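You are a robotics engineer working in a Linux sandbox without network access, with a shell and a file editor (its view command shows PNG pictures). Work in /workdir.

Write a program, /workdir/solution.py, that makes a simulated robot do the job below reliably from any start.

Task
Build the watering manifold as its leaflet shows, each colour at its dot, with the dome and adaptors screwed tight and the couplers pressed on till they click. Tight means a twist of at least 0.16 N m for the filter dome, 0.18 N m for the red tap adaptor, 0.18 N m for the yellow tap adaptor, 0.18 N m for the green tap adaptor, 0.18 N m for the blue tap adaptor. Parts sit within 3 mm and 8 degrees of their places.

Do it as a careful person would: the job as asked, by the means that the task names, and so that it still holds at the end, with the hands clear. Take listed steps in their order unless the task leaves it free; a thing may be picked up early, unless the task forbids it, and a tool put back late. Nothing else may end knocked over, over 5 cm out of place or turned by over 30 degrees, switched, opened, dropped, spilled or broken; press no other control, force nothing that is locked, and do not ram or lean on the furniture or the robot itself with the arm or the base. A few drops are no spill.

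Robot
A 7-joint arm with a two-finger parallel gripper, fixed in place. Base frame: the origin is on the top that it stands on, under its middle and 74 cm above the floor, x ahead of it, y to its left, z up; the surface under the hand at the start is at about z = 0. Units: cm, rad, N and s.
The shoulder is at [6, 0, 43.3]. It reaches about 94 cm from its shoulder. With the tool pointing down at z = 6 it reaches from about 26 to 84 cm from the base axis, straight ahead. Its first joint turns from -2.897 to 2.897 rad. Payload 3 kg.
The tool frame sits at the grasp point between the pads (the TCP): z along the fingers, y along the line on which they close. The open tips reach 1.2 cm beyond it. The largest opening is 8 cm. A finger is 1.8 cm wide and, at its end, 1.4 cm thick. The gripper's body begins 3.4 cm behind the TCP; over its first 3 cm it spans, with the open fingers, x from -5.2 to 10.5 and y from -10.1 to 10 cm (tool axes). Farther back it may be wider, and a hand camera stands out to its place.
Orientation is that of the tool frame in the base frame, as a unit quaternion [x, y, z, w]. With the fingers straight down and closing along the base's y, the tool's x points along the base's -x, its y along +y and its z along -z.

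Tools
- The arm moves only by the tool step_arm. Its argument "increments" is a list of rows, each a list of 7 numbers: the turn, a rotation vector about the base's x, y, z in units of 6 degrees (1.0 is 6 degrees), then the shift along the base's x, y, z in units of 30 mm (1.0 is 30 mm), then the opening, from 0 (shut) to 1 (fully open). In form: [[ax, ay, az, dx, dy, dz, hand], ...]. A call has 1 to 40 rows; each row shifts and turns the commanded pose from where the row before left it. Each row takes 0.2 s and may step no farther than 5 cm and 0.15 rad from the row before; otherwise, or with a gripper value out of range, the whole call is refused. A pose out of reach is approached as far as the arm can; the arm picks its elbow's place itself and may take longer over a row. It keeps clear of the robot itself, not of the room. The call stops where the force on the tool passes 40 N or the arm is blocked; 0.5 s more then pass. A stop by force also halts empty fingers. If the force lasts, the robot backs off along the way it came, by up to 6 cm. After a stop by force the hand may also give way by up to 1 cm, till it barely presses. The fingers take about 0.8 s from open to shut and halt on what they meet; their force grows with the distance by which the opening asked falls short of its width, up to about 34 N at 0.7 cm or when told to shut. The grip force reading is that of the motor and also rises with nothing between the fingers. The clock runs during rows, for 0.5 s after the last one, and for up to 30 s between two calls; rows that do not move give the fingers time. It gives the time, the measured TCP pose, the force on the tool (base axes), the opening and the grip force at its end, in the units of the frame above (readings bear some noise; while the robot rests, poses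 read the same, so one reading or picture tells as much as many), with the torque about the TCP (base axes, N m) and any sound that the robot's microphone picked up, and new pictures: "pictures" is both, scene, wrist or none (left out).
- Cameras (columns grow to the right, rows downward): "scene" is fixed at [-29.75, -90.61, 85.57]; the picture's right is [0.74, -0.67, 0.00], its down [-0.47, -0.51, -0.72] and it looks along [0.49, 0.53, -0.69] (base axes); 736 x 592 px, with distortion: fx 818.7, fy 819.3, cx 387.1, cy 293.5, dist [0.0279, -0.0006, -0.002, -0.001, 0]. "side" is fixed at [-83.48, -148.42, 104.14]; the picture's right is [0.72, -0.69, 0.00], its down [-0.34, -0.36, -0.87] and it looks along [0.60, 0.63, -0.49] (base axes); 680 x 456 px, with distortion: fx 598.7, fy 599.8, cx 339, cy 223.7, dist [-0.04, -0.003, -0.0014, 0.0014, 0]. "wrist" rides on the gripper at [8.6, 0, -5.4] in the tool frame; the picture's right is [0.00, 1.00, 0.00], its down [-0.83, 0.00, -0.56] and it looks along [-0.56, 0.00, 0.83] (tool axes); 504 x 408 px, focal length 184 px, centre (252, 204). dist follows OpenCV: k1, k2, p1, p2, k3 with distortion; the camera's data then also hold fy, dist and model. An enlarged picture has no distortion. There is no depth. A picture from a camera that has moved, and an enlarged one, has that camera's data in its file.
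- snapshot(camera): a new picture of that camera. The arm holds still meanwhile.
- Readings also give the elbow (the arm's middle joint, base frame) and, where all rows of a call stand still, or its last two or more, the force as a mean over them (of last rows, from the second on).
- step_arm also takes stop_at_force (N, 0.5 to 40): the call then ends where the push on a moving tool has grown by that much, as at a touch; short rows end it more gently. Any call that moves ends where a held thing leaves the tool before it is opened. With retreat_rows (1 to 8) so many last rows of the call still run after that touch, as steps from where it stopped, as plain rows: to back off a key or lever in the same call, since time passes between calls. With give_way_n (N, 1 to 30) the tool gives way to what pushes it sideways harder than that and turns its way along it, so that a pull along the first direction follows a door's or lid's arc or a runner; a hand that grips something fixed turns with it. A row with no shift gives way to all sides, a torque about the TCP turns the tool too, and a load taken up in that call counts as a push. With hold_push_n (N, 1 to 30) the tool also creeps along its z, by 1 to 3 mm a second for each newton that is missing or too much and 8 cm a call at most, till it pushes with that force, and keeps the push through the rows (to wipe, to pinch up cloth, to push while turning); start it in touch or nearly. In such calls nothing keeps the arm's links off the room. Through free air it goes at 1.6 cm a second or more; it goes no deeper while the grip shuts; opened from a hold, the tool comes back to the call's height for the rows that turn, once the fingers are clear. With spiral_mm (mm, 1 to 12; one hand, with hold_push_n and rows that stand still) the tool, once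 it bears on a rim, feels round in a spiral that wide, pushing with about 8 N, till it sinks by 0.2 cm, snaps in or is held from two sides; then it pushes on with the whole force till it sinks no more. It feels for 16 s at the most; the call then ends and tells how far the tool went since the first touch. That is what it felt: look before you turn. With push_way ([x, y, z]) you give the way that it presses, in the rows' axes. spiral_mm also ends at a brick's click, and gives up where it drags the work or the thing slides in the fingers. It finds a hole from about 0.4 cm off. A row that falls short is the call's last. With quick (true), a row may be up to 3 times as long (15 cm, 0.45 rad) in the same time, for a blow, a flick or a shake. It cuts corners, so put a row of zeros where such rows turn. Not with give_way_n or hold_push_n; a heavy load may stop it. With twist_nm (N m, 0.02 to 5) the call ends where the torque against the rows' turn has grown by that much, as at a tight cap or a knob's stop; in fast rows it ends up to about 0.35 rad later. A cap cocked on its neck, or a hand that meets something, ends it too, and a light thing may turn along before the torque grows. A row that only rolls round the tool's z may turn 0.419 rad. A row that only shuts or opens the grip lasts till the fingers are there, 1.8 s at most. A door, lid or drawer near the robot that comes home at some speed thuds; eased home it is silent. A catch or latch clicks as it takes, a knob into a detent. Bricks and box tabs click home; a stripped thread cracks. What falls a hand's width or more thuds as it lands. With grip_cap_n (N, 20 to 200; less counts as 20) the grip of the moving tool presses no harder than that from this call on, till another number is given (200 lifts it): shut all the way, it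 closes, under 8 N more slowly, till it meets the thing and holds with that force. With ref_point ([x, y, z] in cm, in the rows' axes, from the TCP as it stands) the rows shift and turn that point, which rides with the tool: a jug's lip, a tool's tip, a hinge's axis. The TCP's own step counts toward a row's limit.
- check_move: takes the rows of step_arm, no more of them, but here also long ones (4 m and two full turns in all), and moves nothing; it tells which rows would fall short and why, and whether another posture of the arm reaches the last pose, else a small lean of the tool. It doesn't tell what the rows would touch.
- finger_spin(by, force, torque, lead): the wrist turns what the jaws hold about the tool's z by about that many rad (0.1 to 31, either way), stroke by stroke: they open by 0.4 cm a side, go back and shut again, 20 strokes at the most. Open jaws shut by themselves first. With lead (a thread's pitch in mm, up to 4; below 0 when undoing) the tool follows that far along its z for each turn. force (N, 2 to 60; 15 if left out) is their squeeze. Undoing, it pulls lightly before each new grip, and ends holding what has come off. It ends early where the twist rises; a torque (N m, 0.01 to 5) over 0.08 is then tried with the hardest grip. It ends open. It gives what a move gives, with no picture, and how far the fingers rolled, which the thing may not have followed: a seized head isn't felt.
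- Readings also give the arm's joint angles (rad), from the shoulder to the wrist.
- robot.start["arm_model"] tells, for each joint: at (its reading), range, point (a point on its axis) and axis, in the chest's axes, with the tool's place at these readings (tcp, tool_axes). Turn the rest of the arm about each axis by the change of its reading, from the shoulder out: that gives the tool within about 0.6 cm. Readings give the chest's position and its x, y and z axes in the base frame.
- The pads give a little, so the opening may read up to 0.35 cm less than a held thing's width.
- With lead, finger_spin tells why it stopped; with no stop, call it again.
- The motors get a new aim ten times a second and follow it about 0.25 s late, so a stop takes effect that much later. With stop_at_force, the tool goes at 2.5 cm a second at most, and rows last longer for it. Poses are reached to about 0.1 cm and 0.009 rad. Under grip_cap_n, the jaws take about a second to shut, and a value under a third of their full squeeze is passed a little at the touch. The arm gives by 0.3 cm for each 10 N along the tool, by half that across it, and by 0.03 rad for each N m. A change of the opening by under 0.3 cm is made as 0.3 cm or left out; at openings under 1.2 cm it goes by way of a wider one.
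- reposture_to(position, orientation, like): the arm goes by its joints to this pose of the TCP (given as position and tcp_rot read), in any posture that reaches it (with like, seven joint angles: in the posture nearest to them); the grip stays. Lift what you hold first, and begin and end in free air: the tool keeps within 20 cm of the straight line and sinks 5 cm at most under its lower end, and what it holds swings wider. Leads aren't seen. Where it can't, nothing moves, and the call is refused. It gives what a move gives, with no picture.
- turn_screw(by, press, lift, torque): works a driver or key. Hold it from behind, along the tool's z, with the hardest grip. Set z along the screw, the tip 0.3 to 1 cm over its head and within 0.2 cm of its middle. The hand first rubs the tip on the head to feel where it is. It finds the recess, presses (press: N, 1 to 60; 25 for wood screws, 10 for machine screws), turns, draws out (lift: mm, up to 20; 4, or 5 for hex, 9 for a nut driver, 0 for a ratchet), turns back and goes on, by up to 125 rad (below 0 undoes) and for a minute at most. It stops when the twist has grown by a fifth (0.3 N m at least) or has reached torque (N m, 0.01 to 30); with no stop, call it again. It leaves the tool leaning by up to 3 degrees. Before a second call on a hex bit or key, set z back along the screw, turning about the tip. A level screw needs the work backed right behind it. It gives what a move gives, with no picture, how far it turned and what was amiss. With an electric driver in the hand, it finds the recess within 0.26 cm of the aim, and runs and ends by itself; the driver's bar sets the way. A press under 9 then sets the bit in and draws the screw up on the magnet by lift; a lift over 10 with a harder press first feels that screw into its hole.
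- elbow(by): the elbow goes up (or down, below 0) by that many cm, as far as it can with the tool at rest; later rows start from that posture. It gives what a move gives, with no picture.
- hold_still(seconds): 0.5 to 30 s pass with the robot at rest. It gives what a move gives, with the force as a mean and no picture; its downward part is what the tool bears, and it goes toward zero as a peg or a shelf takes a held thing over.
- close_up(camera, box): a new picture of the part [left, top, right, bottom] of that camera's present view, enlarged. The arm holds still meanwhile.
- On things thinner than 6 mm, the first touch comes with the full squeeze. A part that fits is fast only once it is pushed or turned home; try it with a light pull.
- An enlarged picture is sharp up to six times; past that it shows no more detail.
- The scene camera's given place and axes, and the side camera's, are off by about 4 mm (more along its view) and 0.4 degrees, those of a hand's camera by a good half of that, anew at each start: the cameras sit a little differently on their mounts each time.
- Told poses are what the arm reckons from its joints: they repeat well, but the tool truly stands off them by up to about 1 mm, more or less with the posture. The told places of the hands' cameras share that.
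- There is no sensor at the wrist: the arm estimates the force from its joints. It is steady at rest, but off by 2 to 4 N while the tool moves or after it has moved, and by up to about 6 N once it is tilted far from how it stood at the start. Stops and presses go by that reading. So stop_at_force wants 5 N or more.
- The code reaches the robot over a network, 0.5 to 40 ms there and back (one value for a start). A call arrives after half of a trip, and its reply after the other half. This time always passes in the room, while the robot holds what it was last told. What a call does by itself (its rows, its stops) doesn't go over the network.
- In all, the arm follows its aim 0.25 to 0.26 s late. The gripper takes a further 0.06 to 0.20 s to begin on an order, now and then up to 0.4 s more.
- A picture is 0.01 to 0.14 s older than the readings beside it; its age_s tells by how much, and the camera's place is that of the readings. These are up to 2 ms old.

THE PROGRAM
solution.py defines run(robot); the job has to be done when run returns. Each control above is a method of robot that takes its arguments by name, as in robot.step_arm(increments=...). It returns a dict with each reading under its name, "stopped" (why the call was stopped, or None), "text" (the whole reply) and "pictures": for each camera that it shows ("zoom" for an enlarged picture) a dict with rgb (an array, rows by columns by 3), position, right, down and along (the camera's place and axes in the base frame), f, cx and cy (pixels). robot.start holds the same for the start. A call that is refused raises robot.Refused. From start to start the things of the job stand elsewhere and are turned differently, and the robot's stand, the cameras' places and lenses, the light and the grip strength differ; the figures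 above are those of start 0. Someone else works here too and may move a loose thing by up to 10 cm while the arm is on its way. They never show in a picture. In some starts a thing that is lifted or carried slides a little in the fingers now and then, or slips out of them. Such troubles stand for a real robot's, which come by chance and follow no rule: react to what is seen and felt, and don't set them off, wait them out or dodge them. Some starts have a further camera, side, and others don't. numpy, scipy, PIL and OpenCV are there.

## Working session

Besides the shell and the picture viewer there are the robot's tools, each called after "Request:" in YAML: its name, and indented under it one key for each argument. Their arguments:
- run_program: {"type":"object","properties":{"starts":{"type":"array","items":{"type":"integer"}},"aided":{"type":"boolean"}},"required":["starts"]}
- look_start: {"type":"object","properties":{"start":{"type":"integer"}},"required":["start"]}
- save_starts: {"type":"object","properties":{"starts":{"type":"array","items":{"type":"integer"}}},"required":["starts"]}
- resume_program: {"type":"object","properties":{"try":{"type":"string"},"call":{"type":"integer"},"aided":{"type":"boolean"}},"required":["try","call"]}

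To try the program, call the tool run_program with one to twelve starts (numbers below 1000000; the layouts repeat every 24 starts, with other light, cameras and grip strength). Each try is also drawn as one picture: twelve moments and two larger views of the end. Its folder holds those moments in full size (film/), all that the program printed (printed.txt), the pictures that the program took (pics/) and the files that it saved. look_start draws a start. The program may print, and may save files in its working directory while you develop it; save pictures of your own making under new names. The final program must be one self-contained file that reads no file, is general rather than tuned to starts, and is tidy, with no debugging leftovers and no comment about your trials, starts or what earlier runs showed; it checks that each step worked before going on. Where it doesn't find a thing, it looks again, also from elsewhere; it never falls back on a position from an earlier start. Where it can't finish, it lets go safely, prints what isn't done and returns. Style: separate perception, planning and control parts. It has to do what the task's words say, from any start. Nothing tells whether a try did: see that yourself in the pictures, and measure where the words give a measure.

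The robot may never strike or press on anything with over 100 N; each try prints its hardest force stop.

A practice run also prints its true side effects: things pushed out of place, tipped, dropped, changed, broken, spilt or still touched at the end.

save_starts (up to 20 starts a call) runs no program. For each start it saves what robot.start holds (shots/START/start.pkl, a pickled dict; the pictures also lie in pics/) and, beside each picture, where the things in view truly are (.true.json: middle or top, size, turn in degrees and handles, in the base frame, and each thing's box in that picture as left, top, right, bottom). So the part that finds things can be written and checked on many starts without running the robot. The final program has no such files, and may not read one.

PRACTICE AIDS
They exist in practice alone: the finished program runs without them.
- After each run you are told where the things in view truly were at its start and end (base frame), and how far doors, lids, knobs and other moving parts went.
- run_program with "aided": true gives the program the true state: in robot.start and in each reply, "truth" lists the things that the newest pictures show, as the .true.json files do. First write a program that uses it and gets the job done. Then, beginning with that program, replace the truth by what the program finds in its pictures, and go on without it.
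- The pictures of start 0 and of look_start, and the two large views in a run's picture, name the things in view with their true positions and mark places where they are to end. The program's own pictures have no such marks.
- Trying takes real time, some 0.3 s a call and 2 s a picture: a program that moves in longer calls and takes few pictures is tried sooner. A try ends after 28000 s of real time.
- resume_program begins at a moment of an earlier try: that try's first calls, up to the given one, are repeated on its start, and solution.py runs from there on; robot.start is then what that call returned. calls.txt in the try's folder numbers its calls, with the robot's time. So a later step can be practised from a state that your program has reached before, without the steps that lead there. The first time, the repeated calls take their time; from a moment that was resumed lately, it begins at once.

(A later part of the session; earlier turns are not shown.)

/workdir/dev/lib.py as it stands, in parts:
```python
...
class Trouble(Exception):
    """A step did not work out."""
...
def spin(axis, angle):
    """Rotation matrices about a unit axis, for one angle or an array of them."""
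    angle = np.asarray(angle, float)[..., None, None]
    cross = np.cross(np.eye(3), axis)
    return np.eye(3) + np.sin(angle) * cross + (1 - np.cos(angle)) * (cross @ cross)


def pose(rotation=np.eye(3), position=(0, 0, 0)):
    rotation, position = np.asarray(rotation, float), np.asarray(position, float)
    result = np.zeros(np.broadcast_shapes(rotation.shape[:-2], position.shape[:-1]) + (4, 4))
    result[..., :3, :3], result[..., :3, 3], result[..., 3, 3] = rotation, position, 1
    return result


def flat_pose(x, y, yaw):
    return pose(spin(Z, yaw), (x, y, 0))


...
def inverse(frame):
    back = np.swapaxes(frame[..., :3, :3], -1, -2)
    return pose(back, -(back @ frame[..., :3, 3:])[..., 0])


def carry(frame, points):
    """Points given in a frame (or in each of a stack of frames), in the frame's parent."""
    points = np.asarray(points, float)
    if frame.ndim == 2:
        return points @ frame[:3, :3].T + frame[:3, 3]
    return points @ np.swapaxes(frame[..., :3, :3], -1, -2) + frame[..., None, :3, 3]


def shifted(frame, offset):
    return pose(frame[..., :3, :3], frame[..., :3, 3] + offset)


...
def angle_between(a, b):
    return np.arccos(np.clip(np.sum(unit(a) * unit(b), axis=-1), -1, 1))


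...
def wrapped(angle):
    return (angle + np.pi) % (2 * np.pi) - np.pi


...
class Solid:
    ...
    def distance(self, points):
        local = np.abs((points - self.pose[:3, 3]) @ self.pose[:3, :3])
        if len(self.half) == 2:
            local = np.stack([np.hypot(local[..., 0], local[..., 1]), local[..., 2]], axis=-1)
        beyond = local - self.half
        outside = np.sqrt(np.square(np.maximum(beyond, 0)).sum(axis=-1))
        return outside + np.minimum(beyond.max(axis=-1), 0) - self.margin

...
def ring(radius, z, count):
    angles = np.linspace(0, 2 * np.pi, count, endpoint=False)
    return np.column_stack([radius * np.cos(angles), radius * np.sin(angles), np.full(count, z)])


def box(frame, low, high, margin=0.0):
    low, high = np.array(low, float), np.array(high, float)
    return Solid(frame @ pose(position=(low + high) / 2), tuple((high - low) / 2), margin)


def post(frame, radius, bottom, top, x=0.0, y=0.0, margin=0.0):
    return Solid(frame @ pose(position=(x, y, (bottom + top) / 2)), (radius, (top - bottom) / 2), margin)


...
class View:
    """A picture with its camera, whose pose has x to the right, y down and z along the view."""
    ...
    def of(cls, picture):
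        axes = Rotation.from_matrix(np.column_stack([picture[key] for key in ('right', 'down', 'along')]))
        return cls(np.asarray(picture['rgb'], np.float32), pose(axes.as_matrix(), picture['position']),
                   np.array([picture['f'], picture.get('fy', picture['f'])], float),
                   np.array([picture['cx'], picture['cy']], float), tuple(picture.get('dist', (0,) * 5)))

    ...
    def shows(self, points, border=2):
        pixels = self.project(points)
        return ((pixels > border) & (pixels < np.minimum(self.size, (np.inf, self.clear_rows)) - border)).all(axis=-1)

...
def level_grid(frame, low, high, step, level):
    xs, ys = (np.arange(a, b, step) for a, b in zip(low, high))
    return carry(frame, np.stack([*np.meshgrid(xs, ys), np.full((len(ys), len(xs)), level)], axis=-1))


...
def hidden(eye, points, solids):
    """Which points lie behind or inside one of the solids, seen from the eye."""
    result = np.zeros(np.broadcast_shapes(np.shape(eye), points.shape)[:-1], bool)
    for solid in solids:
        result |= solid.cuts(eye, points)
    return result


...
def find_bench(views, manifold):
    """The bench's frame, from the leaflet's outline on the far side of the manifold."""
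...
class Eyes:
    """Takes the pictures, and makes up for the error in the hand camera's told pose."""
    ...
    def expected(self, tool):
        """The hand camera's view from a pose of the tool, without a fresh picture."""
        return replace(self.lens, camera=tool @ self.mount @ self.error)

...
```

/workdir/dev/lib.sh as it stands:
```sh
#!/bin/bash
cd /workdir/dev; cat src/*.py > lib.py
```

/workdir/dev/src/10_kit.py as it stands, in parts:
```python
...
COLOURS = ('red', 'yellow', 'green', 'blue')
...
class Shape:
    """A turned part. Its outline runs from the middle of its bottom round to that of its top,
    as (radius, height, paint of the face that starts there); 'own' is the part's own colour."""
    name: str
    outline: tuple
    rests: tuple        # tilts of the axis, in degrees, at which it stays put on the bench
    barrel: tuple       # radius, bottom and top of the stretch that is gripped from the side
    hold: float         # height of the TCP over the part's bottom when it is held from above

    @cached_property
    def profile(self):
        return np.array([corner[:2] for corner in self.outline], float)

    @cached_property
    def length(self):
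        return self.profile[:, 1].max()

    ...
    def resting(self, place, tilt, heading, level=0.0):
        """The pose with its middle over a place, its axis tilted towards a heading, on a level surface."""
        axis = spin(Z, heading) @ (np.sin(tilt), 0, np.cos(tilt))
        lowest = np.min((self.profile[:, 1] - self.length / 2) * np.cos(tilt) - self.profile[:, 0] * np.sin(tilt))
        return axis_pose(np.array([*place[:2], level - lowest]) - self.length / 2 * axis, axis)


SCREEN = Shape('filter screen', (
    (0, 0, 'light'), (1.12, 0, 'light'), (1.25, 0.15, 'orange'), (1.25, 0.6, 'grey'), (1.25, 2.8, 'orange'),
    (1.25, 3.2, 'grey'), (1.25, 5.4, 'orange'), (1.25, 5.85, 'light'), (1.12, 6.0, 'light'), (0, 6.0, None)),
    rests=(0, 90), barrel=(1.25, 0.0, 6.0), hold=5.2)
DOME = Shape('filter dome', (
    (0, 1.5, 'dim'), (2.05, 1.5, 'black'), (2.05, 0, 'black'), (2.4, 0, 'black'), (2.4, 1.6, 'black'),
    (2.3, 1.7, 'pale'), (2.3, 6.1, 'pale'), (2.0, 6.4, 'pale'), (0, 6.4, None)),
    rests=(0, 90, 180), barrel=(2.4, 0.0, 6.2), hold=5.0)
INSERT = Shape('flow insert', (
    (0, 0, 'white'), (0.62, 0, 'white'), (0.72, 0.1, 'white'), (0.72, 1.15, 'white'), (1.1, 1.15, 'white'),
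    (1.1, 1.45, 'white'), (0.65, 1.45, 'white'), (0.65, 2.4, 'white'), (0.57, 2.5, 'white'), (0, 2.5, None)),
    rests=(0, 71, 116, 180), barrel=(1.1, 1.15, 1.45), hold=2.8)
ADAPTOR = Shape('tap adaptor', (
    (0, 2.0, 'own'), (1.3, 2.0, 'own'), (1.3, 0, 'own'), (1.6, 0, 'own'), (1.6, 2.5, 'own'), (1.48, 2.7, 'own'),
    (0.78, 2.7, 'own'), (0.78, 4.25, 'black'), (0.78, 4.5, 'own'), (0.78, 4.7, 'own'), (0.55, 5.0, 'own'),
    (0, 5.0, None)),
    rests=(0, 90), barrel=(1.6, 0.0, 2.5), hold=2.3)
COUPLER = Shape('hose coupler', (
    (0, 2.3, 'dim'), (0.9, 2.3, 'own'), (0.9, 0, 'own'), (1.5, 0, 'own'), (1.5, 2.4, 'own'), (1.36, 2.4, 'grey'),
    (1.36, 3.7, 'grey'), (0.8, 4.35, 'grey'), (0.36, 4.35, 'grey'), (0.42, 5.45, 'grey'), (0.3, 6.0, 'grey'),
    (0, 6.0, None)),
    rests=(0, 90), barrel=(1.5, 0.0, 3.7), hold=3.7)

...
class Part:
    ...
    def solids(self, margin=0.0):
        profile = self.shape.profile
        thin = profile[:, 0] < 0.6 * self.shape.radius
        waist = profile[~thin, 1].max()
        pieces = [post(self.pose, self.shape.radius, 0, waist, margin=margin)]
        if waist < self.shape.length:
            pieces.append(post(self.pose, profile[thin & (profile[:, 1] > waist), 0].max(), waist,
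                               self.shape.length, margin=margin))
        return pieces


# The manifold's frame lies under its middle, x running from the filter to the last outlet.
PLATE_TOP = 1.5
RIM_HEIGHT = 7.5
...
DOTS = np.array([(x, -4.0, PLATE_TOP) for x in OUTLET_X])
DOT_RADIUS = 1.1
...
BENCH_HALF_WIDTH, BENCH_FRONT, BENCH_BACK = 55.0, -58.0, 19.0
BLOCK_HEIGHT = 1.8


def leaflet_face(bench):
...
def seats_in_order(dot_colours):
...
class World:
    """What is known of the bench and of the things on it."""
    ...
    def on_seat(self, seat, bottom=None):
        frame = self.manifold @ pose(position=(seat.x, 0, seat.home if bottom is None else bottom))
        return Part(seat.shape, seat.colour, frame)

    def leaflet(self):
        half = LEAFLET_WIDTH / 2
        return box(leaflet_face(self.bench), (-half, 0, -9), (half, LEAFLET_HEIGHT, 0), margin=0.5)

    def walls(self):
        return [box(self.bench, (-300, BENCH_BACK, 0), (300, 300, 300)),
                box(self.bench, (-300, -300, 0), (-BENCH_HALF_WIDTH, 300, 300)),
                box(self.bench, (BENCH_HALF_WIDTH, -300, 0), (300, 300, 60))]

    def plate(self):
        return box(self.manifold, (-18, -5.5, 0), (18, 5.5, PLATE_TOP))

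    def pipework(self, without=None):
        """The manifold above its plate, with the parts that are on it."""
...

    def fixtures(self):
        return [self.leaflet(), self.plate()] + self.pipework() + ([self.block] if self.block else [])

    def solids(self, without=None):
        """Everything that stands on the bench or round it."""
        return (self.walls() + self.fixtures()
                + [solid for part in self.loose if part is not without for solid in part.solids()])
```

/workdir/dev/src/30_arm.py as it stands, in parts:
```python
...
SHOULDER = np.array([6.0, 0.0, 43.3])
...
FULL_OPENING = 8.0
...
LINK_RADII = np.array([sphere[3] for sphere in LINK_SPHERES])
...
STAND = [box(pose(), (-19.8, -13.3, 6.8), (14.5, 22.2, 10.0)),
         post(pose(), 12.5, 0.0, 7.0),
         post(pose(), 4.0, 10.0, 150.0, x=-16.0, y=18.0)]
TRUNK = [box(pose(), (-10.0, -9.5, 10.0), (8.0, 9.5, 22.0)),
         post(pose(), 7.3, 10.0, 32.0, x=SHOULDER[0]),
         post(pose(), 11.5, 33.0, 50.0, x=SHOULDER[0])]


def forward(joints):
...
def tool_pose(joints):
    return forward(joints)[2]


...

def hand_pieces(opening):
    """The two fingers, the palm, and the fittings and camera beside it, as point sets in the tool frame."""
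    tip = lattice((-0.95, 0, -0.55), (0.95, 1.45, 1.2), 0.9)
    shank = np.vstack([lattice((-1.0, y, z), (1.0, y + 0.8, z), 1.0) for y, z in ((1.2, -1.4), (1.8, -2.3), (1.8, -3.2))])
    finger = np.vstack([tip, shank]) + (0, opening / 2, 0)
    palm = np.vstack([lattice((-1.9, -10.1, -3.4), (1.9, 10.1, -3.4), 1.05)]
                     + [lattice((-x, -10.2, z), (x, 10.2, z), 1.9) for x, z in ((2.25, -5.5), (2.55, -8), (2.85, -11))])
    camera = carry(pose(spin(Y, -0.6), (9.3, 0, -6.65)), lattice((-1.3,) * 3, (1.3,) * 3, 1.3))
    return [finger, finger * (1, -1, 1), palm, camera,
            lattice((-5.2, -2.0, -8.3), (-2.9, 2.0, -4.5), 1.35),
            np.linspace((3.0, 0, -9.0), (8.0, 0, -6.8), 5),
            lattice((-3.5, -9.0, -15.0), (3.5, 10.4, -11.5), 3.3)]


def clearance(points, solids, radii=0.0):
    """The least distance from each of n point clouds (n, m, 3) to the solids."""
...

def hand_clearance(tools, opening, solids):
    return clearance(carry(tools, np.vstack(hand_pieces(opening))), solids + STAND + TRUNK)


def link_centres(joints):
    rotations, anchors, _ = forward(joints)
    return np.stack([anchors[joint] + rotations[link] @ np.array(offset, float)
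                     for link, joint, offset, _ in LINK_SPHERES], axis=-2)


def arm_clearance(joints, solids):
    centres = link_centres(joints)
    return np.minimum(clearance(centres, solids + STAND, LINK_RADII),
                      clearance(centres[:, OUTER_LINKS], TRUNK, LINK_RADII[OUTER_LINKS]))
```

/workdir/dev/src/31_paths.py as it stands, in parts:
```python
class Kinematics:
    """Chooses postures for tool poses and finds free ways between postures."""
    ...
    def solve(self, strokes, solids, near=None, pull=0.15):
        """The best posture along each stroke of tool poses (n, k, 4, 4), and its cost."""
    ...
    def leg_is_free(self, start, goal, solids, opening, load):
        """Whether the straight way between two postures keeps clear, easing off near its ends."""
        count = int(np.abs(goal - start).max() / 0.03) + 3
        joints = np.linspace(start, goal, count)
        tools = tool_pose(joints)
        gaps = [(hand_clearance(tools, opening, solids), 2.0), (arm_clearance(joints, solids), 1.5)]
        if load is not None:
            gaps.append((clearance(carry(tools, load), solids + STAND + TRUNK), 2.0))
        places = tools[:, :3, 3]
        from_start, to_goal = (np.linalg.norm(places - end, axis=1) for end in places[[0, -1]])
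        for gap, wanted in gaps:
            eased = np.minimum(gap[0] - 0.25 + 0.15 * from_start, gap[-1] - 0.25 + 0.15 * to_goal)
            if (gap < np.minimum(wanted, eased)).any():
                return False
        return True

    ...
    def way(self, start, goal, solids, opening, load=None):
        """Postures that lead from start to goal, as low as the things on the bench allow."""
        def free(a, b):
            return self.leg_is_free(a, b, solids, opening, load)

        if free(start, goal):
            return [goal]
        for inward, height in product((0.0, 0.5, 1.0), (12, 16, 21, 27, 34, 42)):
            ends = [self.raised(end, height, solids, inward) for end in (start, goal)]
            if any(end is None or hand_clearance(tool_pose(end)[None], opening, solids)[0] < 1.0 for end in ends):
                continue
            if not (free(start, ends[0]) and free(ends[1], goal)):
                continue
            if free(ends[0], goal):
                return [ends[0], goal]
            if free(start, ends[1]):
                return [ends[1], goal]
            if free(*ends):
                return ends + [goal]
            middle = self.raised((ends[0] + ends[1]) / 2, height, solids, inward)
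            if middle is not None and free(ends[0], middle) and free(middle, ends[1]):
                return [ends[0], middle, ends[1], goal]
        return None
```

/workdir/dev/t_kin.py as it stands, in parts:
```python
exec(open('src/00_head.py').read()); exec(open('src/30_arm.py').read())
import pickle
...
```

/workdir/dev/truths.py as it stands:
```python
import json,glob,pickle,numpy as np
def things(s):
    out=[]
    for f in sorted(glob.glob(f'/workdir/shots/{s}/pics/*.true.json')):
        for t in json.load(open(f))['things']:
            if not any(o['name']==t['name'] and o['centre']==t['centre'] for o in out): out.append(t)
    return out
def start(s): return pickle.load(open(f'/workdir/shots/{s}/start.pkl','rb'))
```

```bash
cd /workdir/runs; head -40 017_start0/printed.txt | cut -c1-200; ls 017_start0 | head -20; head -5 017_start0/calls.txt | cut -c1-300
```

```text
[ 39.46 -32.84   8.7 ] [ 39.46 -32.79   8.72]
[ 39.46 -32.84   8.7 ] [ 39.55 -32.8    8.69]
[ 39.46 -32.84   8.7 ] [ 39.46 -32.84   8.71]
[ 39.46 -32.84   8.7 ] [ 39.51 -32.82   8.73]
[ 39.46 -32.84   8.7 ] [ 39.44 -32.82   8.74]
shut : time_s: 460.5; position: [39.44, -32.82, 8.74]; force: [-0.6, 0.6, -0.3]; mean force: [-0.51, 0.55, -0.4]; wrist_torque: [-0.02, -0.1, 0.04]; width: 3.08; grasp_force: 33.5
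0 aim -168.7 -168.6 [-0.05, 0.01, 0.13] [-0.6, 1.7, -0.5] 3.08 [] []
1 aim -171.6 -171.5 [-0.09, 0.0, 0.09] [-0.7, 0.7, 0.2] 3.08 [-86.0, -53.0] []
2 aim -174.4 -174.5 [-0.21, -0.03, 0.12] [-0.5, 1.6, 0.4] 3.08 [] []
3 aim -177.3 -177.1 [-0.24, -0.05, 0.06] [-0.6, 1.7, 0.1] 3.08 [-86.0, -58.0] []
4 aim 179.8 179.8 [-0.09, -0.2, 0.03] [-1.3, 1.5, 0.2] 3.08 [] []
5 aim 177.0 177.1 [-0.07, -0.2, 0.1] [-1.2, 1.8, 0.6] 3.08 [-86.0, -64.0] []
6 aim 174.1 174.0 [-0.16, -0.17, 0.03] [-0.9, 1.6, 0.8] 3.08 [] []
7 aim 171.2 171.1 [-0.23, -0.2, 0.03] [-1.3, 1.1, 0.5] 3.08 [-86.0, -70.0] []
8 aim 168.4 168.6 [-0.12, -0.11, 0.11] [-1.0, 1.1, 0.5] 3.08 [] []
9 aim 165.5 165.8 [0.1, -0.22, 0.04] [-0.6, 1.6, 0.5] 3.08 [-86.0, -75.0] []
10 aim 162.7 162.8 [-0.04, -0.06, -0.01] [-0.5, 0.9, 0.1] 3.08 [] []
11 aim 159.8 160.0 [-0.03, 0.07, 0.07] [-1.5, -0.1, 0.4] 3.08 [-86.0, -81.0] []
12 aim 156.9 157.0 [0.0, -0.16, 0.22] [-0.4, 0.8, -0.1] 3.08 [] []
13 aim 154.1 154.5 [-0.12, 0.09, 0.11] [-2.1, -0.2, 0.8] 3.08 [-86.0, -86.0] []
14 aim 151.2 151.5 [0.25, -0.13, 0.23] [-2.2, 0.5, 0.8] 3.08 [] []
15 aim 148.3 148.9 [0.26, -0.22, 0.23] [-1.2, 0.2, 0.8] 3.08 [-86.0, -91.0] []
16 aim 145.5 146.2 [0.1, -0.12, 0.43] [-0.4, 0.7, 0.6] 3.08 [] []
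17 aim 142.6 143.5 [-0.13, -0.12, 0.42] [-2.1, -0.5, 1.1] 3.1 [-86.0, -94.0] []
18 aim 139.7 140.7 [0.01, -0.04, 0.42] [-1.9, -1.1, 0.2] 3.1 [] []
19 aim 136.9 137.7 [-0.11, 0.1, 0.25] [-1.4, -0.3, 0.6] 3.12 [-86.0, -95.0] []
20 aim 134.0 134.8 [0.22, -0.28, 0.31] [-1.6, 0.4, 0.7] 3.12 [] []
21 aim 131.1 132.0 [0.13, -0.31, 0.52] [-0.8, 0.3, 0.8] 3.14 [-86.0, -95.0] []
22 aim 128.3 128.9 [-0.12, -0.19, 0.44] [-0.6, 0.9, 0.7] 3.14 [] []
23 aim 125.4 125.9 [-0.08, -0.04, 0.07] [-1.5, 0.0, 1.8] 3.14 [-86.0, -96.0] []
24 aim 122.5 123.1 [-0.15, 0.0, 0.26] [0.2, 1.3, 1.2] 3.12 [] []
25 aim 119.7 120.0 [-0.37, 0.23, 0.16] [-0.8, 1.3, 1.7] 3.12 [-86.0, -96.0] []
[ 39.46 -32.84   8.7 ] [ 39.45 -32.87   8.69]
goto 2 t 4.0 cost 0.3 [-1.34  0.72 -0.01  1.94  0.02  0.48 -1.37] dq 0.01 err [0.03 0.03 0.02]
at grasp : time_s: 490.7; position: [18.97, -59.57, 3.74]; force: [-1.9, 1.3, 0.7]; wrist_torque: [-0.15, -0.12, 0.28]; width: 5.02; grasp_force: 0.0
shut : time_s: 491.9; position: [18.97, -59.56, 3.73]; force: [-1.9, 1.5, 0.6]; mean force: [-1.75, 1.45, 0.65]; wrist_torque: [-0.15, -0.11, 0.28]; width: 2.58; grasp_force: 33.9
lifted : time_s: 493.4; position: [18.95, -59.51, 12.76]; force: [-0.8, 1.1, -0.4]; wrist_torque: [-0.12, 0.0, -0.03]; width: 2.58; grasp_force: 33.3
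   T red hose coupler [19.0, -59.5, 12.0] yaw 155.0 tilt 0 [9.0, 15.0]
goto 2 t 4.3 cost 0.2 [-0.81  0.3   0.03  2.49 -0.02  0.35 -0.83] dq 0.01 err [-0.   -0.02  0.05]
above : time_s: 499.4; position: [39.46, -32.88, 17.04]; force: [-0.2, 1.1, -1.4]; mean force: [-0.27, 0.96, -1.37]; wrist_torque: [-0.16, -0.09, -0.06]; width: 2.58; grasp_force: 33.7
calls.txt
film
film.png
pics
printed.txt
solution.py
1 2.8 s reposture_to
2 5.1 s reposture_to
3 7.6 s reposture_to
4 8.8 s step_arm
5 10.7 s step_arm
```

```bash
cd /workdir/dev; python3 - <<'E'
import re
p='src/10_kit.py'; s=open(p).read()
s=s.replace("""    barrel: tuple       # radius, bottom and top of the stretch that is gripped from the side
    hold: float         # height of the TCP over the part's bottom when it is held from above
""","""    stack: tuple        # cylinders that enclose it, each as radius, bottom and top
    barrel: tuple       # bottom and top of the stretch that is gripped from the side
    hold: float         # height of the TCP over the part's bottom when it is held from above
    squeeze: float = 200.0  # cap on the grip, in N
""")
s=s.replace("rests=(0, 90), barrel=(1.25, 0.0, 6.0), hold=5.2)","rests=(0, 90), stack=((1.25, 0, 6.0),), barrel=(0.2, 5.8), hold=5.2, squeeze=20.0)")
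s=s.replace("rests=(0, 90, 180), barrel=(2.4, 0.0, 6.2), hold=5.0)","rests=(0, 90, 180), stack=((2.4, 0, 6.4),), barrel=(1.7, 6.1), hold=5.0)")
s=s.replace("rests=(0, 71, 116, 180), barrel=(1.1, 1.15, 1.45), hold=2.8)","rests=(0, 71, 116, 180), stack=((0.72, 0, 1.15), (1.1, 1.15, 1.45), (0.65, 1.45, 2.5)), barrel=(1.15, 1.45),\n    hold=2.95)")
s=s.replace("rests=(0, 90), barrel=(1.6, 0.0, 2.5), hold=2.3)","rests=(0, 90), stack=((1.6, 0, 2.7), (0.78, 2.7, 5.0)), barrel=(0.0, 2.5), hold=2.3)")
s=s.replace("rests=(0, 90), barrel=(1.5, 0.0, 3.7), hold=3.7)","rests=(0, 90), stack=((1.5, 0, 4.0), (0.55, 4.0, 6.0)), barrel=(0.0, 2.4), hold=3.75)")
a=s.index("        profile = self.shape.profile\n        thin"); b=s.index("# The manifold's frame lies")
s=s[:a]+"        return [post(self.pose, *cylinder, margin=margin) for cylinder in self.shape.stack]\n\n\n"+s[b:]
s=s.replace("""    def fixtures(self):
        return [self.leaflet(), self.plate()] + self.pipework() + ([self.block] if self.block else [])

    def solids(self, without=None):
        \"\"\"Everything that stands on the bench or round it.\"\"\"
        return (self.walls() + self.fixtures()
                + [solid for part in self.loose if part is not without for solid in part.solids()])
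""","""    def solids(self, without=None):
        \"\"\"Everything that stands on the bench or round it, but for one loose part or that of one seat.\"\"\"
        return (self.walls() + [self.leaflet(), self.plate()] + self.pipework(without) + [self.block] * bool(self.block)
                + [solid for part in self.loose if part is not without for solid in part.solids()])

    def tallest(self):
        return max([RIM_HEIGHT] + [seat.home + seat.shape.length for seat in self.seats if seat.filled])

    def level_at(self, place):
        \"\"\"The height of the surface under a place: the manifold's plate, the block or the bench.\"\"\"
        for solid, height in ((self.plate(), PLATE_TOP), (self.block, BLOCK_HEIGHT)):
            if solid and solid.distance(np.array([*place[:2], 1.0])) < 0:
                return height
        return 0.0

    def parts_for(self, seat):
        return [part for part in self.loose if part.shape is seat.shape and part.colour == seat.colour]
""")
s=s.replace("BLOCK_HEIGHT = 1.8\n","BLOCK_HEIGHT = 1.8\nBENCH_TOP = box(pose(), (-300, -300, -50), (300, 300, 0))\n")
open(p,'w').write(s)

p='src/30_arm.py'; s=open(p).read()
a=s.index("def hand_clearance"); b=s.index("def link_centres")
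s=s[:a]+'''def hand_clearance(tools, opening, solids):
    """The least distance from the hand to the solids, for a stack of tool poses of any shape."""
    flat = tools.reshape(-1, 4, 4)
    gaps = [clearance(carry(flat, piece), solids) for piece in hand_pieces(opening)]
    return np.min(gaps, axis=0).reshape(tools.shape[:-2])


def hand_solids(tool, opening):
    """The fingers and the palm, as things that hide what lies behind them."""
    fingers = [((-0.95, 0, -0.55), (0.95, 1.45, 1.2)), ((-1.05, 0.3, -3.4), (1.05, 2.6, -0.55))]
    return [box(tool, (-2.0, -10.2, -6.0), (2.0, 10.2, -3.4))] + [
        box(tool @ pose(spin(Z, side)) @ pose(position=(0, opening / 2, 0)), low, high, margin=0.05)
        for side in (0, np.pi) for low, high in fingers]


'''+s[b:]
s=s.replace("def hand_pieces(opening):","@cache\ndef hand_pieces(opening):")
s=s.replace('''         post(pose(), 11.5, 33.0, 50.0, x=SHOULDER[0])]
''','''         post(pose(), 11.5, 33.0, 50.0, x=SHOULDER[0])]
BODY = STAND + TRUNK
''')
s=s.replace("clearance(centres, solids + STAND, LINK_RADII)","clearance(centres, solids + STAND + [BENCH_TOP], LINK_RADII)")
open(p,'w').write(s)

p='src/31_paths.py'; s=open(p).read()
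s=s.replace("gaps = [(hand_clearance(tools, opening, solids), 2.0), (arm_clearance(joints, solids), 1.5)]","gaps = [(hand_clearance(tools, opening, solids + BODY), 2.0), (arm_clearance(joints, solids), 1.5)]")
s=s.replace("solids + STAND + TRUNK","solids + BODY")
s=s.replace("hand_clearance(tool_pose(end)[None], opening, solids)[0] < 1.0","hand_clearance(tool_pose(end), opening, solids + BODY) < 1.0")
open(p,'w').write(s)
E
cat > src/32_plans.py <<'E'
# ======================================================================================
# Planning: looks, grasps, places to set a part down, and the way onto a seat
# ======================================================================================

DOWN = np.diag([-1.0, 1.0, -1.0])
YAWS = np.radians(np.arange(0, 360, 15))
PAD_CENTRE = 0.32       # beyond the TCP
LIFT = 6.5              # of the hand over the pose in which it grasps or lets go
STROKE = np.pi / 2      # of the hand as it screws


@dataclass
class Visit:
    """A pose of the tool down among the things, with the pose and posture above from which it is reached."""
    tool: np.ndarray
    hover: np.ndarray
    joints: np.ndarray
    cost: float


@dataclass
class Move:
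    """How a part is picked up, and where it is set down; nowhere if it goes on to its seat."""
    part: Part
    pick: Visit
    place: Visit = None


def open_for(shape):
    return min(2 * shape.radius + 2.0, FULL_OPENING)


def release_for(shape):
    return 2 * shape.radius + 0.9


def cramped(room, enough=2.0):
    return 3 * np.square(1 - np.minimum(room, enough) / enough)


def top_grasps(part):
    return pose(spin(Z, YAWS) @ DOWN, carry(part.pose, (0, 0, part.shape.hold)))


def side_grasps(part):
    """Tool poses (turns, places, 4, 4) that close across a part's barrel, and how far off it each one's pads are."""
    turns = part.pose[:3, :3] @ np.array([spin(Z, roll) @ DOWN @ spin(Y, pitch) for roll, pitch in product(
        np.radians(np.arange(0, 360, 12)), np.radians(np.arange(-180, 180, 9)))])
    turns = turns[(turns[:, 2, 2] < -0.5) & (np.abs(turns[:, 2, 1]) < 0.45)]
    bottom, top = part.shape.barrel
    rim = min(0.7, (top - bottom) / 2)
    heights = np.linspace(bottom + rim, top - rim, int((top - bottom) / 0.6) + 1)
    heights, rises = np.array(list(product(np.r_[heights, top - rim + np.array([0.25, 0.5])], (0, 0.2, 0.4, 0.55)))).T
    pads = heights[:, None] * part.axis + rises[:, None] * Z
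    off = np.linalg.norm(pads - np.clip(pads @ part.axis, bottom + rim, top - rim)[:, None] * part.axis, axis=-1)
    pads = part.pose[:3, 3] + pads[off < 0.62]
    return pose(turns[:, None], pads - PAD_CENTRE * turns[:, None, :, 2]), off[off < 0.62]


def setting_down(part, tools, tilt):
    """For each grasp, the tool's pose that sets the part down over the origin with its axis at a tilt."""
    held = inverse(tools) @ part.pose
    pitch = np.arctan2(held[..., 0, 2], -held[..., 2, 2])
    turns = DOWN @ spin(Y, pitch - np.where(pitch < 0, -tilt, tilt))
    middle = turns @ carry(held, [part.shape.middle])[..., 0, :, None]
    return pose(turns, carry(part.shape.resting((0, 0), tilt, 0), part.shape.middle) - middle[..., 0])


def height_cost(tools, opening):
    """What it costs to have the hand so near the bench; infinite where it would touch."""
    lowest = (tools[..., 2, :3] @ np.vstack(hand_pieces(opening)).T).min(axis=-1) + tools[..., 2, 3]
    return np.where((lowest > 0.14) & (tools[..., 2, 2] < -0.5), cramped(lowest, 0.6), np.inf)


class Planner:
    """Chooses what the hand does, from what is known of the world."""

    ROOM = 0.35

    def __init__(self, kinematics, eyes, world):
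        self.kinematics, self.eyes, self.world = kinematics, eyes, world
        self.whim = 0.0     # how much chance has a say, so that what has failed is not tried over and over
        self.chance = np.random.default_rng(0)

    def way(self, start, goal, opening, load=None):
        """Postures from start to goal, above whatever may lie on the bench unseen."""
        layer = replace(BENCH_TOP, margin=6.0 if load is None else 3.0)
        way = self.kinematics.way(start, goal, self.world.solids() + [layer], opening, load)
        if way is None:
            raise Trouble('there is no free way for the arm')
        return way

    def look(self, target, distance, joints, side=None, outline=ring(3.0, 0, 8)):
        """A posture from which the hand camera sees a place, if asked from about a compass side; or None."""
        leans, bearings, distances, yaws = np.array(list(product(
            np.radians((0, -20, 20, -40, 40)), np.radians((5, 20, 35)), (distance, distance + 7), YAWS[::2]))).T
        turns = spin(Z, yaws) @ DOWN @ spin(Y, leans)
        sights = distances[:, None] * (spin(Y, -bearings) @ Z) + self.eyes.mount[:3, 3]
        tools = pose(turns, target - (turns @ sights[..., None])[..., 0])
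        eyes = (tools @ self.eyes.mount)[:, :3, 3]
        costs = (2 * leans) ** 2 + (4 * (angle_between(eyes - target, Z) - 0.4)) ** 2 + 0.1 * (distances - distance)
        if side is not None:
            costs += 2 * wrapped(yaws + np.pi - side) ** 2
        blockers = [solid for solid in [self.world.leaflet()] + self.world.pipework() + BODY
                    if solid.distance(target + outline).min() > 0]
        costs += 12 * hidden(eyes[:, None], target + outline, blockers).mean(axis=1)
        above = self.world.solids() + BODY + [replace(BENCH_TOP, margin=6.0)]
        usable = np.flatnonzero((hand_clearance(tools, FULL_OPENING, above) > 3) & (costs < 14))
        visits = self.reachable(tools[usable, None], costs[usable], above[:-len(BODY) - 1], joints, pull=0.4)
        return visits[0].joints if visits else None

    def reachable(self, strokes, costs, solids, near, pull=0.15):
        """Visits for those strokes of tool poses, from hover to goal and on, that the arm can make; the best first."""
        order = np.argsort(costs)
        order, visits = order[np.isfinite(costs[order])], []
        for batch in np.array_split(order, len(order) // 60 + 1) if len(order) else ():
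            if visits and visits[0].cost < costs[batch[0]] + 0.5:
                break
            joints, strains = self.kinematics.solve(strokes[batch], solids, near, pull)
            visits += [Visit(stroke[:2][-1], stroke[0], postures_on[0], cost)
                       for stroke, postures_on, cost in zip(strokes[batch], joints, costs[batch] + strains)
                       if np.isfinite(cost)]
            visits.sort(key=lambda visit: visit.cost)
        return visits

    def descents(self, tools, costs, part, near, watch):
        """Visits to those tool poses that the open hand can come down to, straight down or along its fingers."""
        opening, solids = open_for(part.shape), self.world.solids(without=part)
        keep = np.flatnonzero(np.isfinite(costs))
        keep = keep[hand_clearance(tools[keep], opening, solids + BODY) > self.ROOM] if len(keep) else keep
        if not len(keep):
            return []
        tools, costs = tools[keep], costs[keep] + self.whim * self.chance.random(len(keep))
        backs = tools[:, :3, 2] / tools[:, 2:3, 2]
        slanted = backs[:, 2] < 0.95 * np.linalg.norm(backs, axis=1)
        lifts = LIFT * np.vstack([np.tile(Z, (len(tools), 1)), backs[slanted]])
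        tools, costs = np.concatenate([tools, tools[slanted]]), np.r_[costs, costs[slanted] + 1.0]
        ways = shifted(tools[:, None], np.linspace(1, 0, 4)[:, None] * lifts[:, None])
        room = hand_clearance(ways, opening, solids + BODY).min(axis=1)
        costs = np.where(room > self.ROOM, costs + cramped(room), np.inf)
        if watch:
            costs += self.lifting_cost(part, ways, solids + BODY)
        return self.reachable(ways[:, [0, -1]], costs, solids, near, pull=0.15 if watch else 0.4)

    def lifting_cost(self, part, ways, solids):
        """Infinite where the hand would strike the part or the part something else; high where it is out of sight."""
        hull = carry(part.pose, part.shape.hull)
        lifts = ways[:, :, None, :3, 3] - ways[:, -1:, None, :3, 3]
        room = clearance((hull + lifts).reshape(-1, *hull.shape), solids).reshape(ways.shape[:2])
        free = ((room.min(axis=1) > np.minimum(room[:, -1] - 0.1, 0.5))
                & (hand_clearance(ways, open_for(part.shape), part.solids()).min(axis=1) > 0.25))
        eyes = (ways[:, 0] @ self.eyes.mount)[:, None, :3, 3]
        return np.where(free, 5 * hidden(eyes, hull, solids).mean(axis=1), np.inf)

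    def move_for(self, part, joints):
        """The move that brings a part nearest to its seat: onto it, upright, or to a better place; or None."""
        if part.tilt < 0.12:
            tools = top_grasps(part)
            picks = self.descents(tools, height_cost(tools, open_for(part.shape)), part, joints, watch=True)
            if picks:
                return Move(part, picks[0])
        return self.turning_move(part, joints)

    def turning_move(self, part, joints):
        """The move that sets a part down at a free place, as nearly upright as one grasp can; or None."""
        opening = open_for(part.shape)
        grasps, off = side_grasps(part)
        own_cost = (height_cost(grasps, opening) + 3 * off ** 2 + 6 * grasps[..., 2, 1] ** 2
                    + cramped(hand_clearance(grasps, opening, part.solids()), 0.8))
        for tilt in np.radians(part.shape.rests):
            if tilt > part.tilt + 0.8:
                break
            puts = setting_down(part, grasps, tilt)
            costs = own_cost + height_cost(puts, opening) + 2 * (2 + grasps[..., 2, 2] + puts[..., 2, 2])
            best = np.arange(len(grasps)), costs.argmin(axis=1)
            for pick in self.descents(grasps[best], costs[best], part, joints, watch=True)[:4]:
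                place = self.place_for(part, setting_down(part, pick.tool, tilt), pick.joints)
                if place:
                    return Move(part, pick, place)
        return None

    def place_for(self, part, put, joints):
        """A visit that sets a held part down at a free place within easy reach; `put` would do so at the origin."""
        world = self.world
        spots = level_grid(world.bench, (-44, -42), (44.1, -3), 2.5, 1.0).reshape(-1, 3)
        reach = np.linalg.norm((spots - SHOULDER)[:, :2], axis=1)
        things = world.solids(without=part) + BODY
        room = np.min([solid.distance(spots + z * Z) for solid in things for z in (0, 6)], axis=0) - part.shape.radius
        costs = (cramped(room, 6.0) + np.square(np.maximum(np.abs(reach - 44) - 8, 0) / 6)
                 + 0.04 * np.linalg.norm(spots - tool_pose(joints)[:3, 3], axis=1)
                 + 0.02 * np.linalg.norm(spots - world.manifold[:3, 3], axis=1) + self.whim * self.chance.random(len(spots)))
        order = np.argsort(np.where(room > 2.2, costs, np.inf))[:np.sum(room > 2.2)]
        for batch in (order[:12], order[12:60:2], order[60::8]):
            tools = (pose(spin(Z, YAWS), spots[batch, None] * (1, 1, 0)) @ put).reshape(-1, 4, 4)
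            visits = self.descents(tools, np.repeat(costs[batch], len(YAWS)), part, joints, watch=False)
            if visits:
                return visits[0]
        return None

    def seat_visit(self, seat, joints):
        """The way down onto a seat, from a hover with the dots in view; for screws with room for a whole stroke."""
        world, solids = self.world, self.world.solids(without=seat)
        tools = top_grasps(world.on_seat(seat))
        hovers = shifted(tools, (max(world.tallest(), seat.mouth) + 2.0 - seat.home) * Z)
        turns = np.linspace(0, STROKE, 7) if seat.fastening == 'screw' else np.zeros(1)
        strokes = tools[:, None] @ pose(spin(Z, turns))
        room = hand_clearance(strokes, release_for(seat.shape), solids + BODY).min(axis=1)
        dots = np.array([len(self.dots_in_view(hover, seat.shape)) for hover in hovers])
        costs = np.where((room > 0.15) & (dots >= 2), cramped(room, 1.2) + 0.7 * (4 - dots), np.inf)
        visits = self.reachable(np.concatenate([hovers[:, None], strokes[:, ::3]], axis=1),
                                costs + self.whim * self.chance.random(len(costs)), solids, joints)
        if not visits:
            raise Trouble('the hand cannot get at the seat')
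        return visits[0]

    def dots_in_view(self, tool, shape):
        """The numbers of the dots that the hand camera sees whole while the hand holds a part from above."""
        view = self.eyes.expected(tool)
        held = Part(shape, None, tool @ pose(DOWN, (0, 0, shape.hold)))
        rims = carry(self.world.manifold, DOTS[:, None] + ring(DOT_RADIUS + 0.3, 0.05, 8))
        blockers = held.solids(0.2) + hand_solids(tool, 2 * shape.radius) + self.world.pipework()
        return np.flatnonzero((view.shows(rims, 4) & ~hidden(view.eye, rims, blockers)).all(axis=1))


E
cat > t12.py <<'E'
from off import *
from truths import *
import sys,types
SH={'screen':SCREEN,'dome':DOME,'insert':INSERT,'adaptor':ADAPTOR,'coupler':COUPLER}
def world_of(s):
    T=things(s); m=[t for t in T if 'manif' in t['name']][0]; M=flat_pose(*m['centre'][:2],np.radians(m['yaw']))
    st=start(s); views=[View.of(p) for p in st['pictures'].values()]; B=find_bench(views,M)
    W=World(M,B); W.seats=seats_in_order(COLOURS)
    for t in T:
        k=t['name'].split()[-1]
        if k in SH:
            c=t['name'].split()[0]
            W.loose.append(Part(SH[k],c if c in COLOURS else None,SH[k].resting(t['centre'],np.radians(t['tilt']),np.radians(t['yaw']))))
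        if k=='block': W.block=box(flat_pose(*t['centre'][:2],np.radians(t['yaw'])),(-5,-4.25,0),(5,4.25,1.8))
    return W,st
if __name__=='__main__':
  for s in map(int,sys.argv[1:]):
    W,st=world_of(s); q=np.array(st['joint angles']); K=Kinematics(st['arm_model']); E=Eyes(types.SimpleNamespace(start=st),tool_pose(q)); P=Planner(K,E,W)
    out=[]; tmax=0
    for seat in W.seats:
        c=W.parts_for(seat)
        if not c: out.append('%s:absent'%seat); seat.filled=True; continue
        part=c[0]; txt=''
        for it in range(5):
            t0=time.time(); m=P.move_for(part,q); tmax=max(tmax,time.time()-t0)
            if m is None: txt+=' NONE(r=%.0f)'%np.hypot(*part.middle[:2]); break
            try: n=len(P.way(q,m.pick.joints,open_for(part.shape)))
            except Trouble: n=0; txt+=' NOWAY'
            W.loose.remove(part); held=inverse(m.pick.tool)@part.pose; load=carry(held,part.shape.hull)
            try: v=m.place or P.seat_visit(seat,m.pick.joints)
            except Trouble: txt+=' NOSEAT'; break
            try: n2=len(P.way(m.pick.joints,v.joints,2*part.shape.radius,load))
            except Trouble: n2=0; txt+=' NOWAY2'
            q=v.joints
            if m.place is None: txt+=' in(%.0f,%.0f)'%(m.pick.cost,v.cost); break
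            part=Part(part.shape,part.colour,v.tool@held); W.loose.append(part)
            txt+=' %d(%.0f,%.0f|%d%d)'%(round(np.degrees(part.tilt)),m.pick.cost,v.cost,n,n2)
        if part in W.loose: W.loose.remove(part)
        seat.filled=True; out.append(''.join(w[0] for w in str(seat).split())+':'+txt)
    print(s,'tmax %.1f'%tmax,'; '.join(out),flush=True)
E
./lib.sh; time python3 t12.py 0
```

```text
0 tmax 2.1 fs: in(2,1); fd: 0(7,3|24) in(0,3); o1fi: in(0,1); o2fi: in(0,1); o3fi: in(0,1); o4fi: in(0,1); rta: 0(4,3|43) in(0,4); yta: 0(2,2|43) in(0,4); gta: NONE(r=19); bta: 0(3,2|22) NOSEAT; rhc: in(0,0); yhc: 0(7,2|44) in(0,0); ghc: 90(0,2|11) 0(5,2|42) in(0,0); bhc: 0(6,2|44) in(0,0)
real	0m31.261s
user	0m29.385s
sys	0m1.819s
```

```bash
cd /workdir/dev; (python3 t12.py 1 2 3 4 5 6 7 > o1.txt &) ; python3 t12.py 8 9 10 11 12 13 > o2.txt; sleep 45; cat o1.txt o2.txt
```

```text
1 tmax 3.0 fs: in(2,0); fd: 90(1,1|21) 90(0,1|11) 90(0,1|11) 90(0,1|11) 90(0,1|11); o1fi: in(0,1); o2fi: 0(1,2|21) in(0,1); o3fi: in(0,1); o4fi: in(0,1); rta: 90(1,1|41) 90(0,1|21) 0(4,2|32) in(0,4); yta: 0(7,3|22) in(1,4); gta: NONE(r=27); bta: 0(5,2|44) NOSEAT; rhc: 0(3,2|44) in(0,0); yhc: 0(5,2|23) in(0,0); ghc: 90(0,2|11) 0(3,2|43) in(0,0); bhc: 0(3,2|23) in(0,0)
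2 tmax 2.4 fs: in(1,0); fd: 0(2,3|23) in(0,3); o1fi: in(0,1); o2fi: NONE(r=85); o3fi: in(0,1); o4fi: in(0,1); rta: 90(5,2|21) 0(4,2|44) in(0,4); yta: 90(1,1|21) 0(4,2|44) in(0,4); gta: 90(2,2|41) 0(6,2|33) in(0,5); bta: 0(5,3|33) NOSEAT; rhc: 0(3,2|34) in(0,0); yhc: 90(0,1|21) 90(0,1|11) 0(4,2|33) in(0,0); ghc: 0(4,2|14) in(0,0); bhc: 90(2,1|21) 0(3,2|32) in(0,0)
3 tmax 1.9 fs: in(0,0); fd: 90(0,1|21) 0(1,2|33) in(0,4); o1fi: in(2,2); o2fi: in(1,2); o3fi: in(1,2); o4fi: 0(1,1|21) in(0,1); rta: in(2,4); yta: 90(4,2|21) 90(0,1|11) 90(0,1|11) 90(0,1|11) 90(0,1|11); gta: 0(5,3|44) in(0,4); blue tap adaptor:absent; rhc: 90(1,2|11) NOWAY2 0(3,3|30) in(1,1); yhc: NOWAY 90(3,3|04) 90(0,1|21) 90(0,1|11) 90(0,1|11) 90(0,1|11); ghc: 90(0,1|31) 90(0,1|11) 90(0,1|11) 90(0,1|11) 90(0,1|11); bhc: 90(2,2|31) 0(6,2|43) in(1,3)
4 tmax 2.2 fs: in(0,0); fd: 0(2,2|34) in(0,5); o1fi: in(1,2); o2fi: in(2,1); o3fi: in(1,1); o4fi: in(0,2); rta: 0(4,2|23) NOSEAT; yta: 0(4,2|34) in(1,4); gta: 0(3,2|24) in(0,4); bta: in(1,4); rhc: 90(6,2|23) 90(0,1|21) 90(0,1|11) 90(0,1|11) 90(0,1|11); yhc: 90(4,2|33) 0(3,2|33) in(1,0); ghc: NONE(r=20); bhc: 90(2,2|21) 90(0,1|21) 0(3,2|44) in(1,3)
5 tmax 2.4 fs: in(0,0); fd: 90(0,2|31) 0(2,3|43) NOSEAT; o1fi: NOWAY NOWAY2 in(3,1); o2fi: 0(3,3|43) in(0,1); o3fi: in(0,1); o4fi: in(0,1); rta: 0(3,2|24) NOSEAT; yta: 90(0,1|41) 90(0,1|11) 90(0,1|11) 90(0,1|11) 90(0,1|11); gta: in(0,4); bta: 90(4,1|41) 0(2,2|44) in(0,4); rhc: NONE(r=19); yhc: 90(1,1|21) 90(0,1|21) 90(0,1|11) 90(0,1|11) 90(0,1|11); ghc: 0(8,3|22) in(0,0); bhc: 0(3,2|23) in(1,0)
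6 tmax 2.2 fs: in(0,0); fd: 0(2,2|43) in(0,4); o1fi: in(2,1); o2fi: in(0,1); o3fi: in(3,2); o4fi: in(0,1); rta: 0(4,2|44) in(0,4); yta: 90(1,1|21) 90(0,1|11) 90(0,1|11) 90(0,1|11) 90(0,1|11); gta: 0(2,2|43) in(0,4); bta: 0(2,2|23) in(0,4); rhc: 0(4,3|23) in(1,0); yhc: 90(1,1|21) 90(0,1|11) 90(0,1|11) 90(0,1|11) 90(0,1|11); ghc: in(2,3); bhc: 90(4,1|41) 90(0,1|31) 90(0,1|11) 90(0,1|11) 90(0,1|11)
7 tmax 2.0 fs: in(1,0); fd: 90(1,2|31) 0(6,3|12) in(1,4); o1fi: in(1,1); o2fi: in(1,1); o3fi: in(0,1); o4fi: in(0,1); rta: 0(3,3|23) in(0,4); yta: 0(5,3|13) in(0,4); gta: 90(3,2|31) 90(0,1|11) 90(0,1|11) 90(0,1|11) 90(0,1|11); bta: 0(5,3|43) NOSEAT; rhc: 0(3,2|43) in(0,0); yhc: 0(3,2|23) in(0,0); ghc: 0(3,2|14) in(0,0); bhc: NONE(r=55)
8 tmax 3.5 fs: in(1,0); fd: 90(1,1|31) 90(0,1|21) 90(0,1|11) 90(0,1|11) 90(0,1|11); o1fi: in(0,1); o2fi: 0(1,2|11) in(0,1); o3fi: 0(2,3|23) in(0,1); o4fi: in(0,1); rta: 90(2,2|21) 90(0,1|21) 90(0,1|11) 90(0,1|11) 90(0,1|11); yta: NONE(r=37); gta: NONE(r=27); bta: 0(2,2|44) in(0,6); rhc: 0(4,3|43) in(0,0); yhc: 0(3,2|33) in(0,0); ghc: 0(3,2|24) in(0,0); bhc: in(0,0)
9 tmax 2.5 fs: in(1,1); fd: 90(1,1|41) 90(0,1|21) 90(0,1|11) 90(0,1|11) 90(0,1|11); o1fi: in(0,1); o2fi: 0(2,3|22) in(0,1); o3fi: in(0,1); o4fi: in(0,1); rta: 0(4,3|23) in(1,3); yta: 90(4,1|11) 0(3,2|44) in(0,4); gta: NONE(r=19); bta: 90(1,1|21) 90(0,1|11) 90(0,1|11) 90(0,1|11) 90(0,1|11); rhc: in(0,0); yhc: 0(6,2|34) in(0,0); ghc: in(0,0); bhc: in(0,0)
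10 tmax 2.1 fs: in(0,0); fd: 0(2,3|34) NOSEAT; o1fi: in(0,1); o2fi: in(2,1); o3fi: in(0,1); o4fi: in(0,1); rta: 90(2,1|21) 90(0,1|11) 0(2,2|44) NOSEAT; yta: 90(0,1|31) 0(7,2|34) in(0,4); gta: 0(3,2|24) in(0,4); bta: 0(2,2|44) in(0,4); rhc: 0(4,3|23) in(1,0); yhc: in(1,0); ghc: 0(6,3|22) in(1,0); bhc: 90(1,2|12) 0(6,2|34) in(0,0)
11 tmax 2.0 fs: in(0,0); fd: in(0,3); o1fi: in(2,1); o2fi: in(0,1); o3fi: in(2,2); o4fi: in(2,2); rta: 90(0,1|21) 0(3,2|44) in(1,5); yta: 90(4,1|31) 90(0,1|11) 90(0,1|11) 90(0,1|11) 90(0,1|11); gta: 0(2,2|43) in(0,4); bta: 90(1,1|21) 90(0,1|21) 90(0,1|11) 90(0,1|11) 90(0,1|11); rhc: NONE(r=19); yhc: 90(2,1|31) 90(1,1|21) 90(0,1|11) 90(0,1|11) 90(0,1|11); ghc: 90(1,2|31) 0(6,3|34) in(0,4); bhc: 0(4,2|44) in(0,4)
12 tmax 2.4 fs: in(0,0); fd: 0(2,2|44) NOSEAT; o1fi: in(0,1); o2fi: in(1,1); o3fi: in(0,1); o4fi: in(0,1); rta: 0(2,2|24) NOSEAT; yta: 90(1,1|31) 0(2,2|23) in(0,4); gta: 90(0,2|31) 0(2,2|43) in(0,4); bta: in(0,4); rhc: 90(3,1|41) 90(1,1|21) 90(0,1|11) 90(0,1|11) 90(0,1|11); yhc: 90(1,1|21) 90(0,1|11) 90(0,1|11) 90(0,1|11) 90(0,1|11); ghc: 90(1,1|31) 0(4,2|42) in(0,0); bhc: in(2,0)
13 tmax 2.4 fs: in(2,0); fd: 90(1,1|31) 0(4,2|22) NOSEAT; o1fi: in(0,1); o2fi: 71(2,2|22) 0(4,2|44) in(0,1); o3fi: in(0,1); o4fi: in(0,1); rta: 90(3,2|21) 90(0,1|31) 90(0,1|11) 0(5,2|44) in(0,5); yta: 90(2,1|21) 90(0,1|31) 90(0,1|11) 90(0,1|11) 90(0,1|11); gta: NONE(r=27); bta: 90(2,1|41) 90(0,1|21) 90(0,1|21) 90(0,1|11) 90(0,1|11); rhc: 0(5,2|33) in(0,0); yhc: 90(1,1|41) 0(4,2|42) in(0,0); ghc: in(0,0); bhc: 0(3,2|23) in(0,0)
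```

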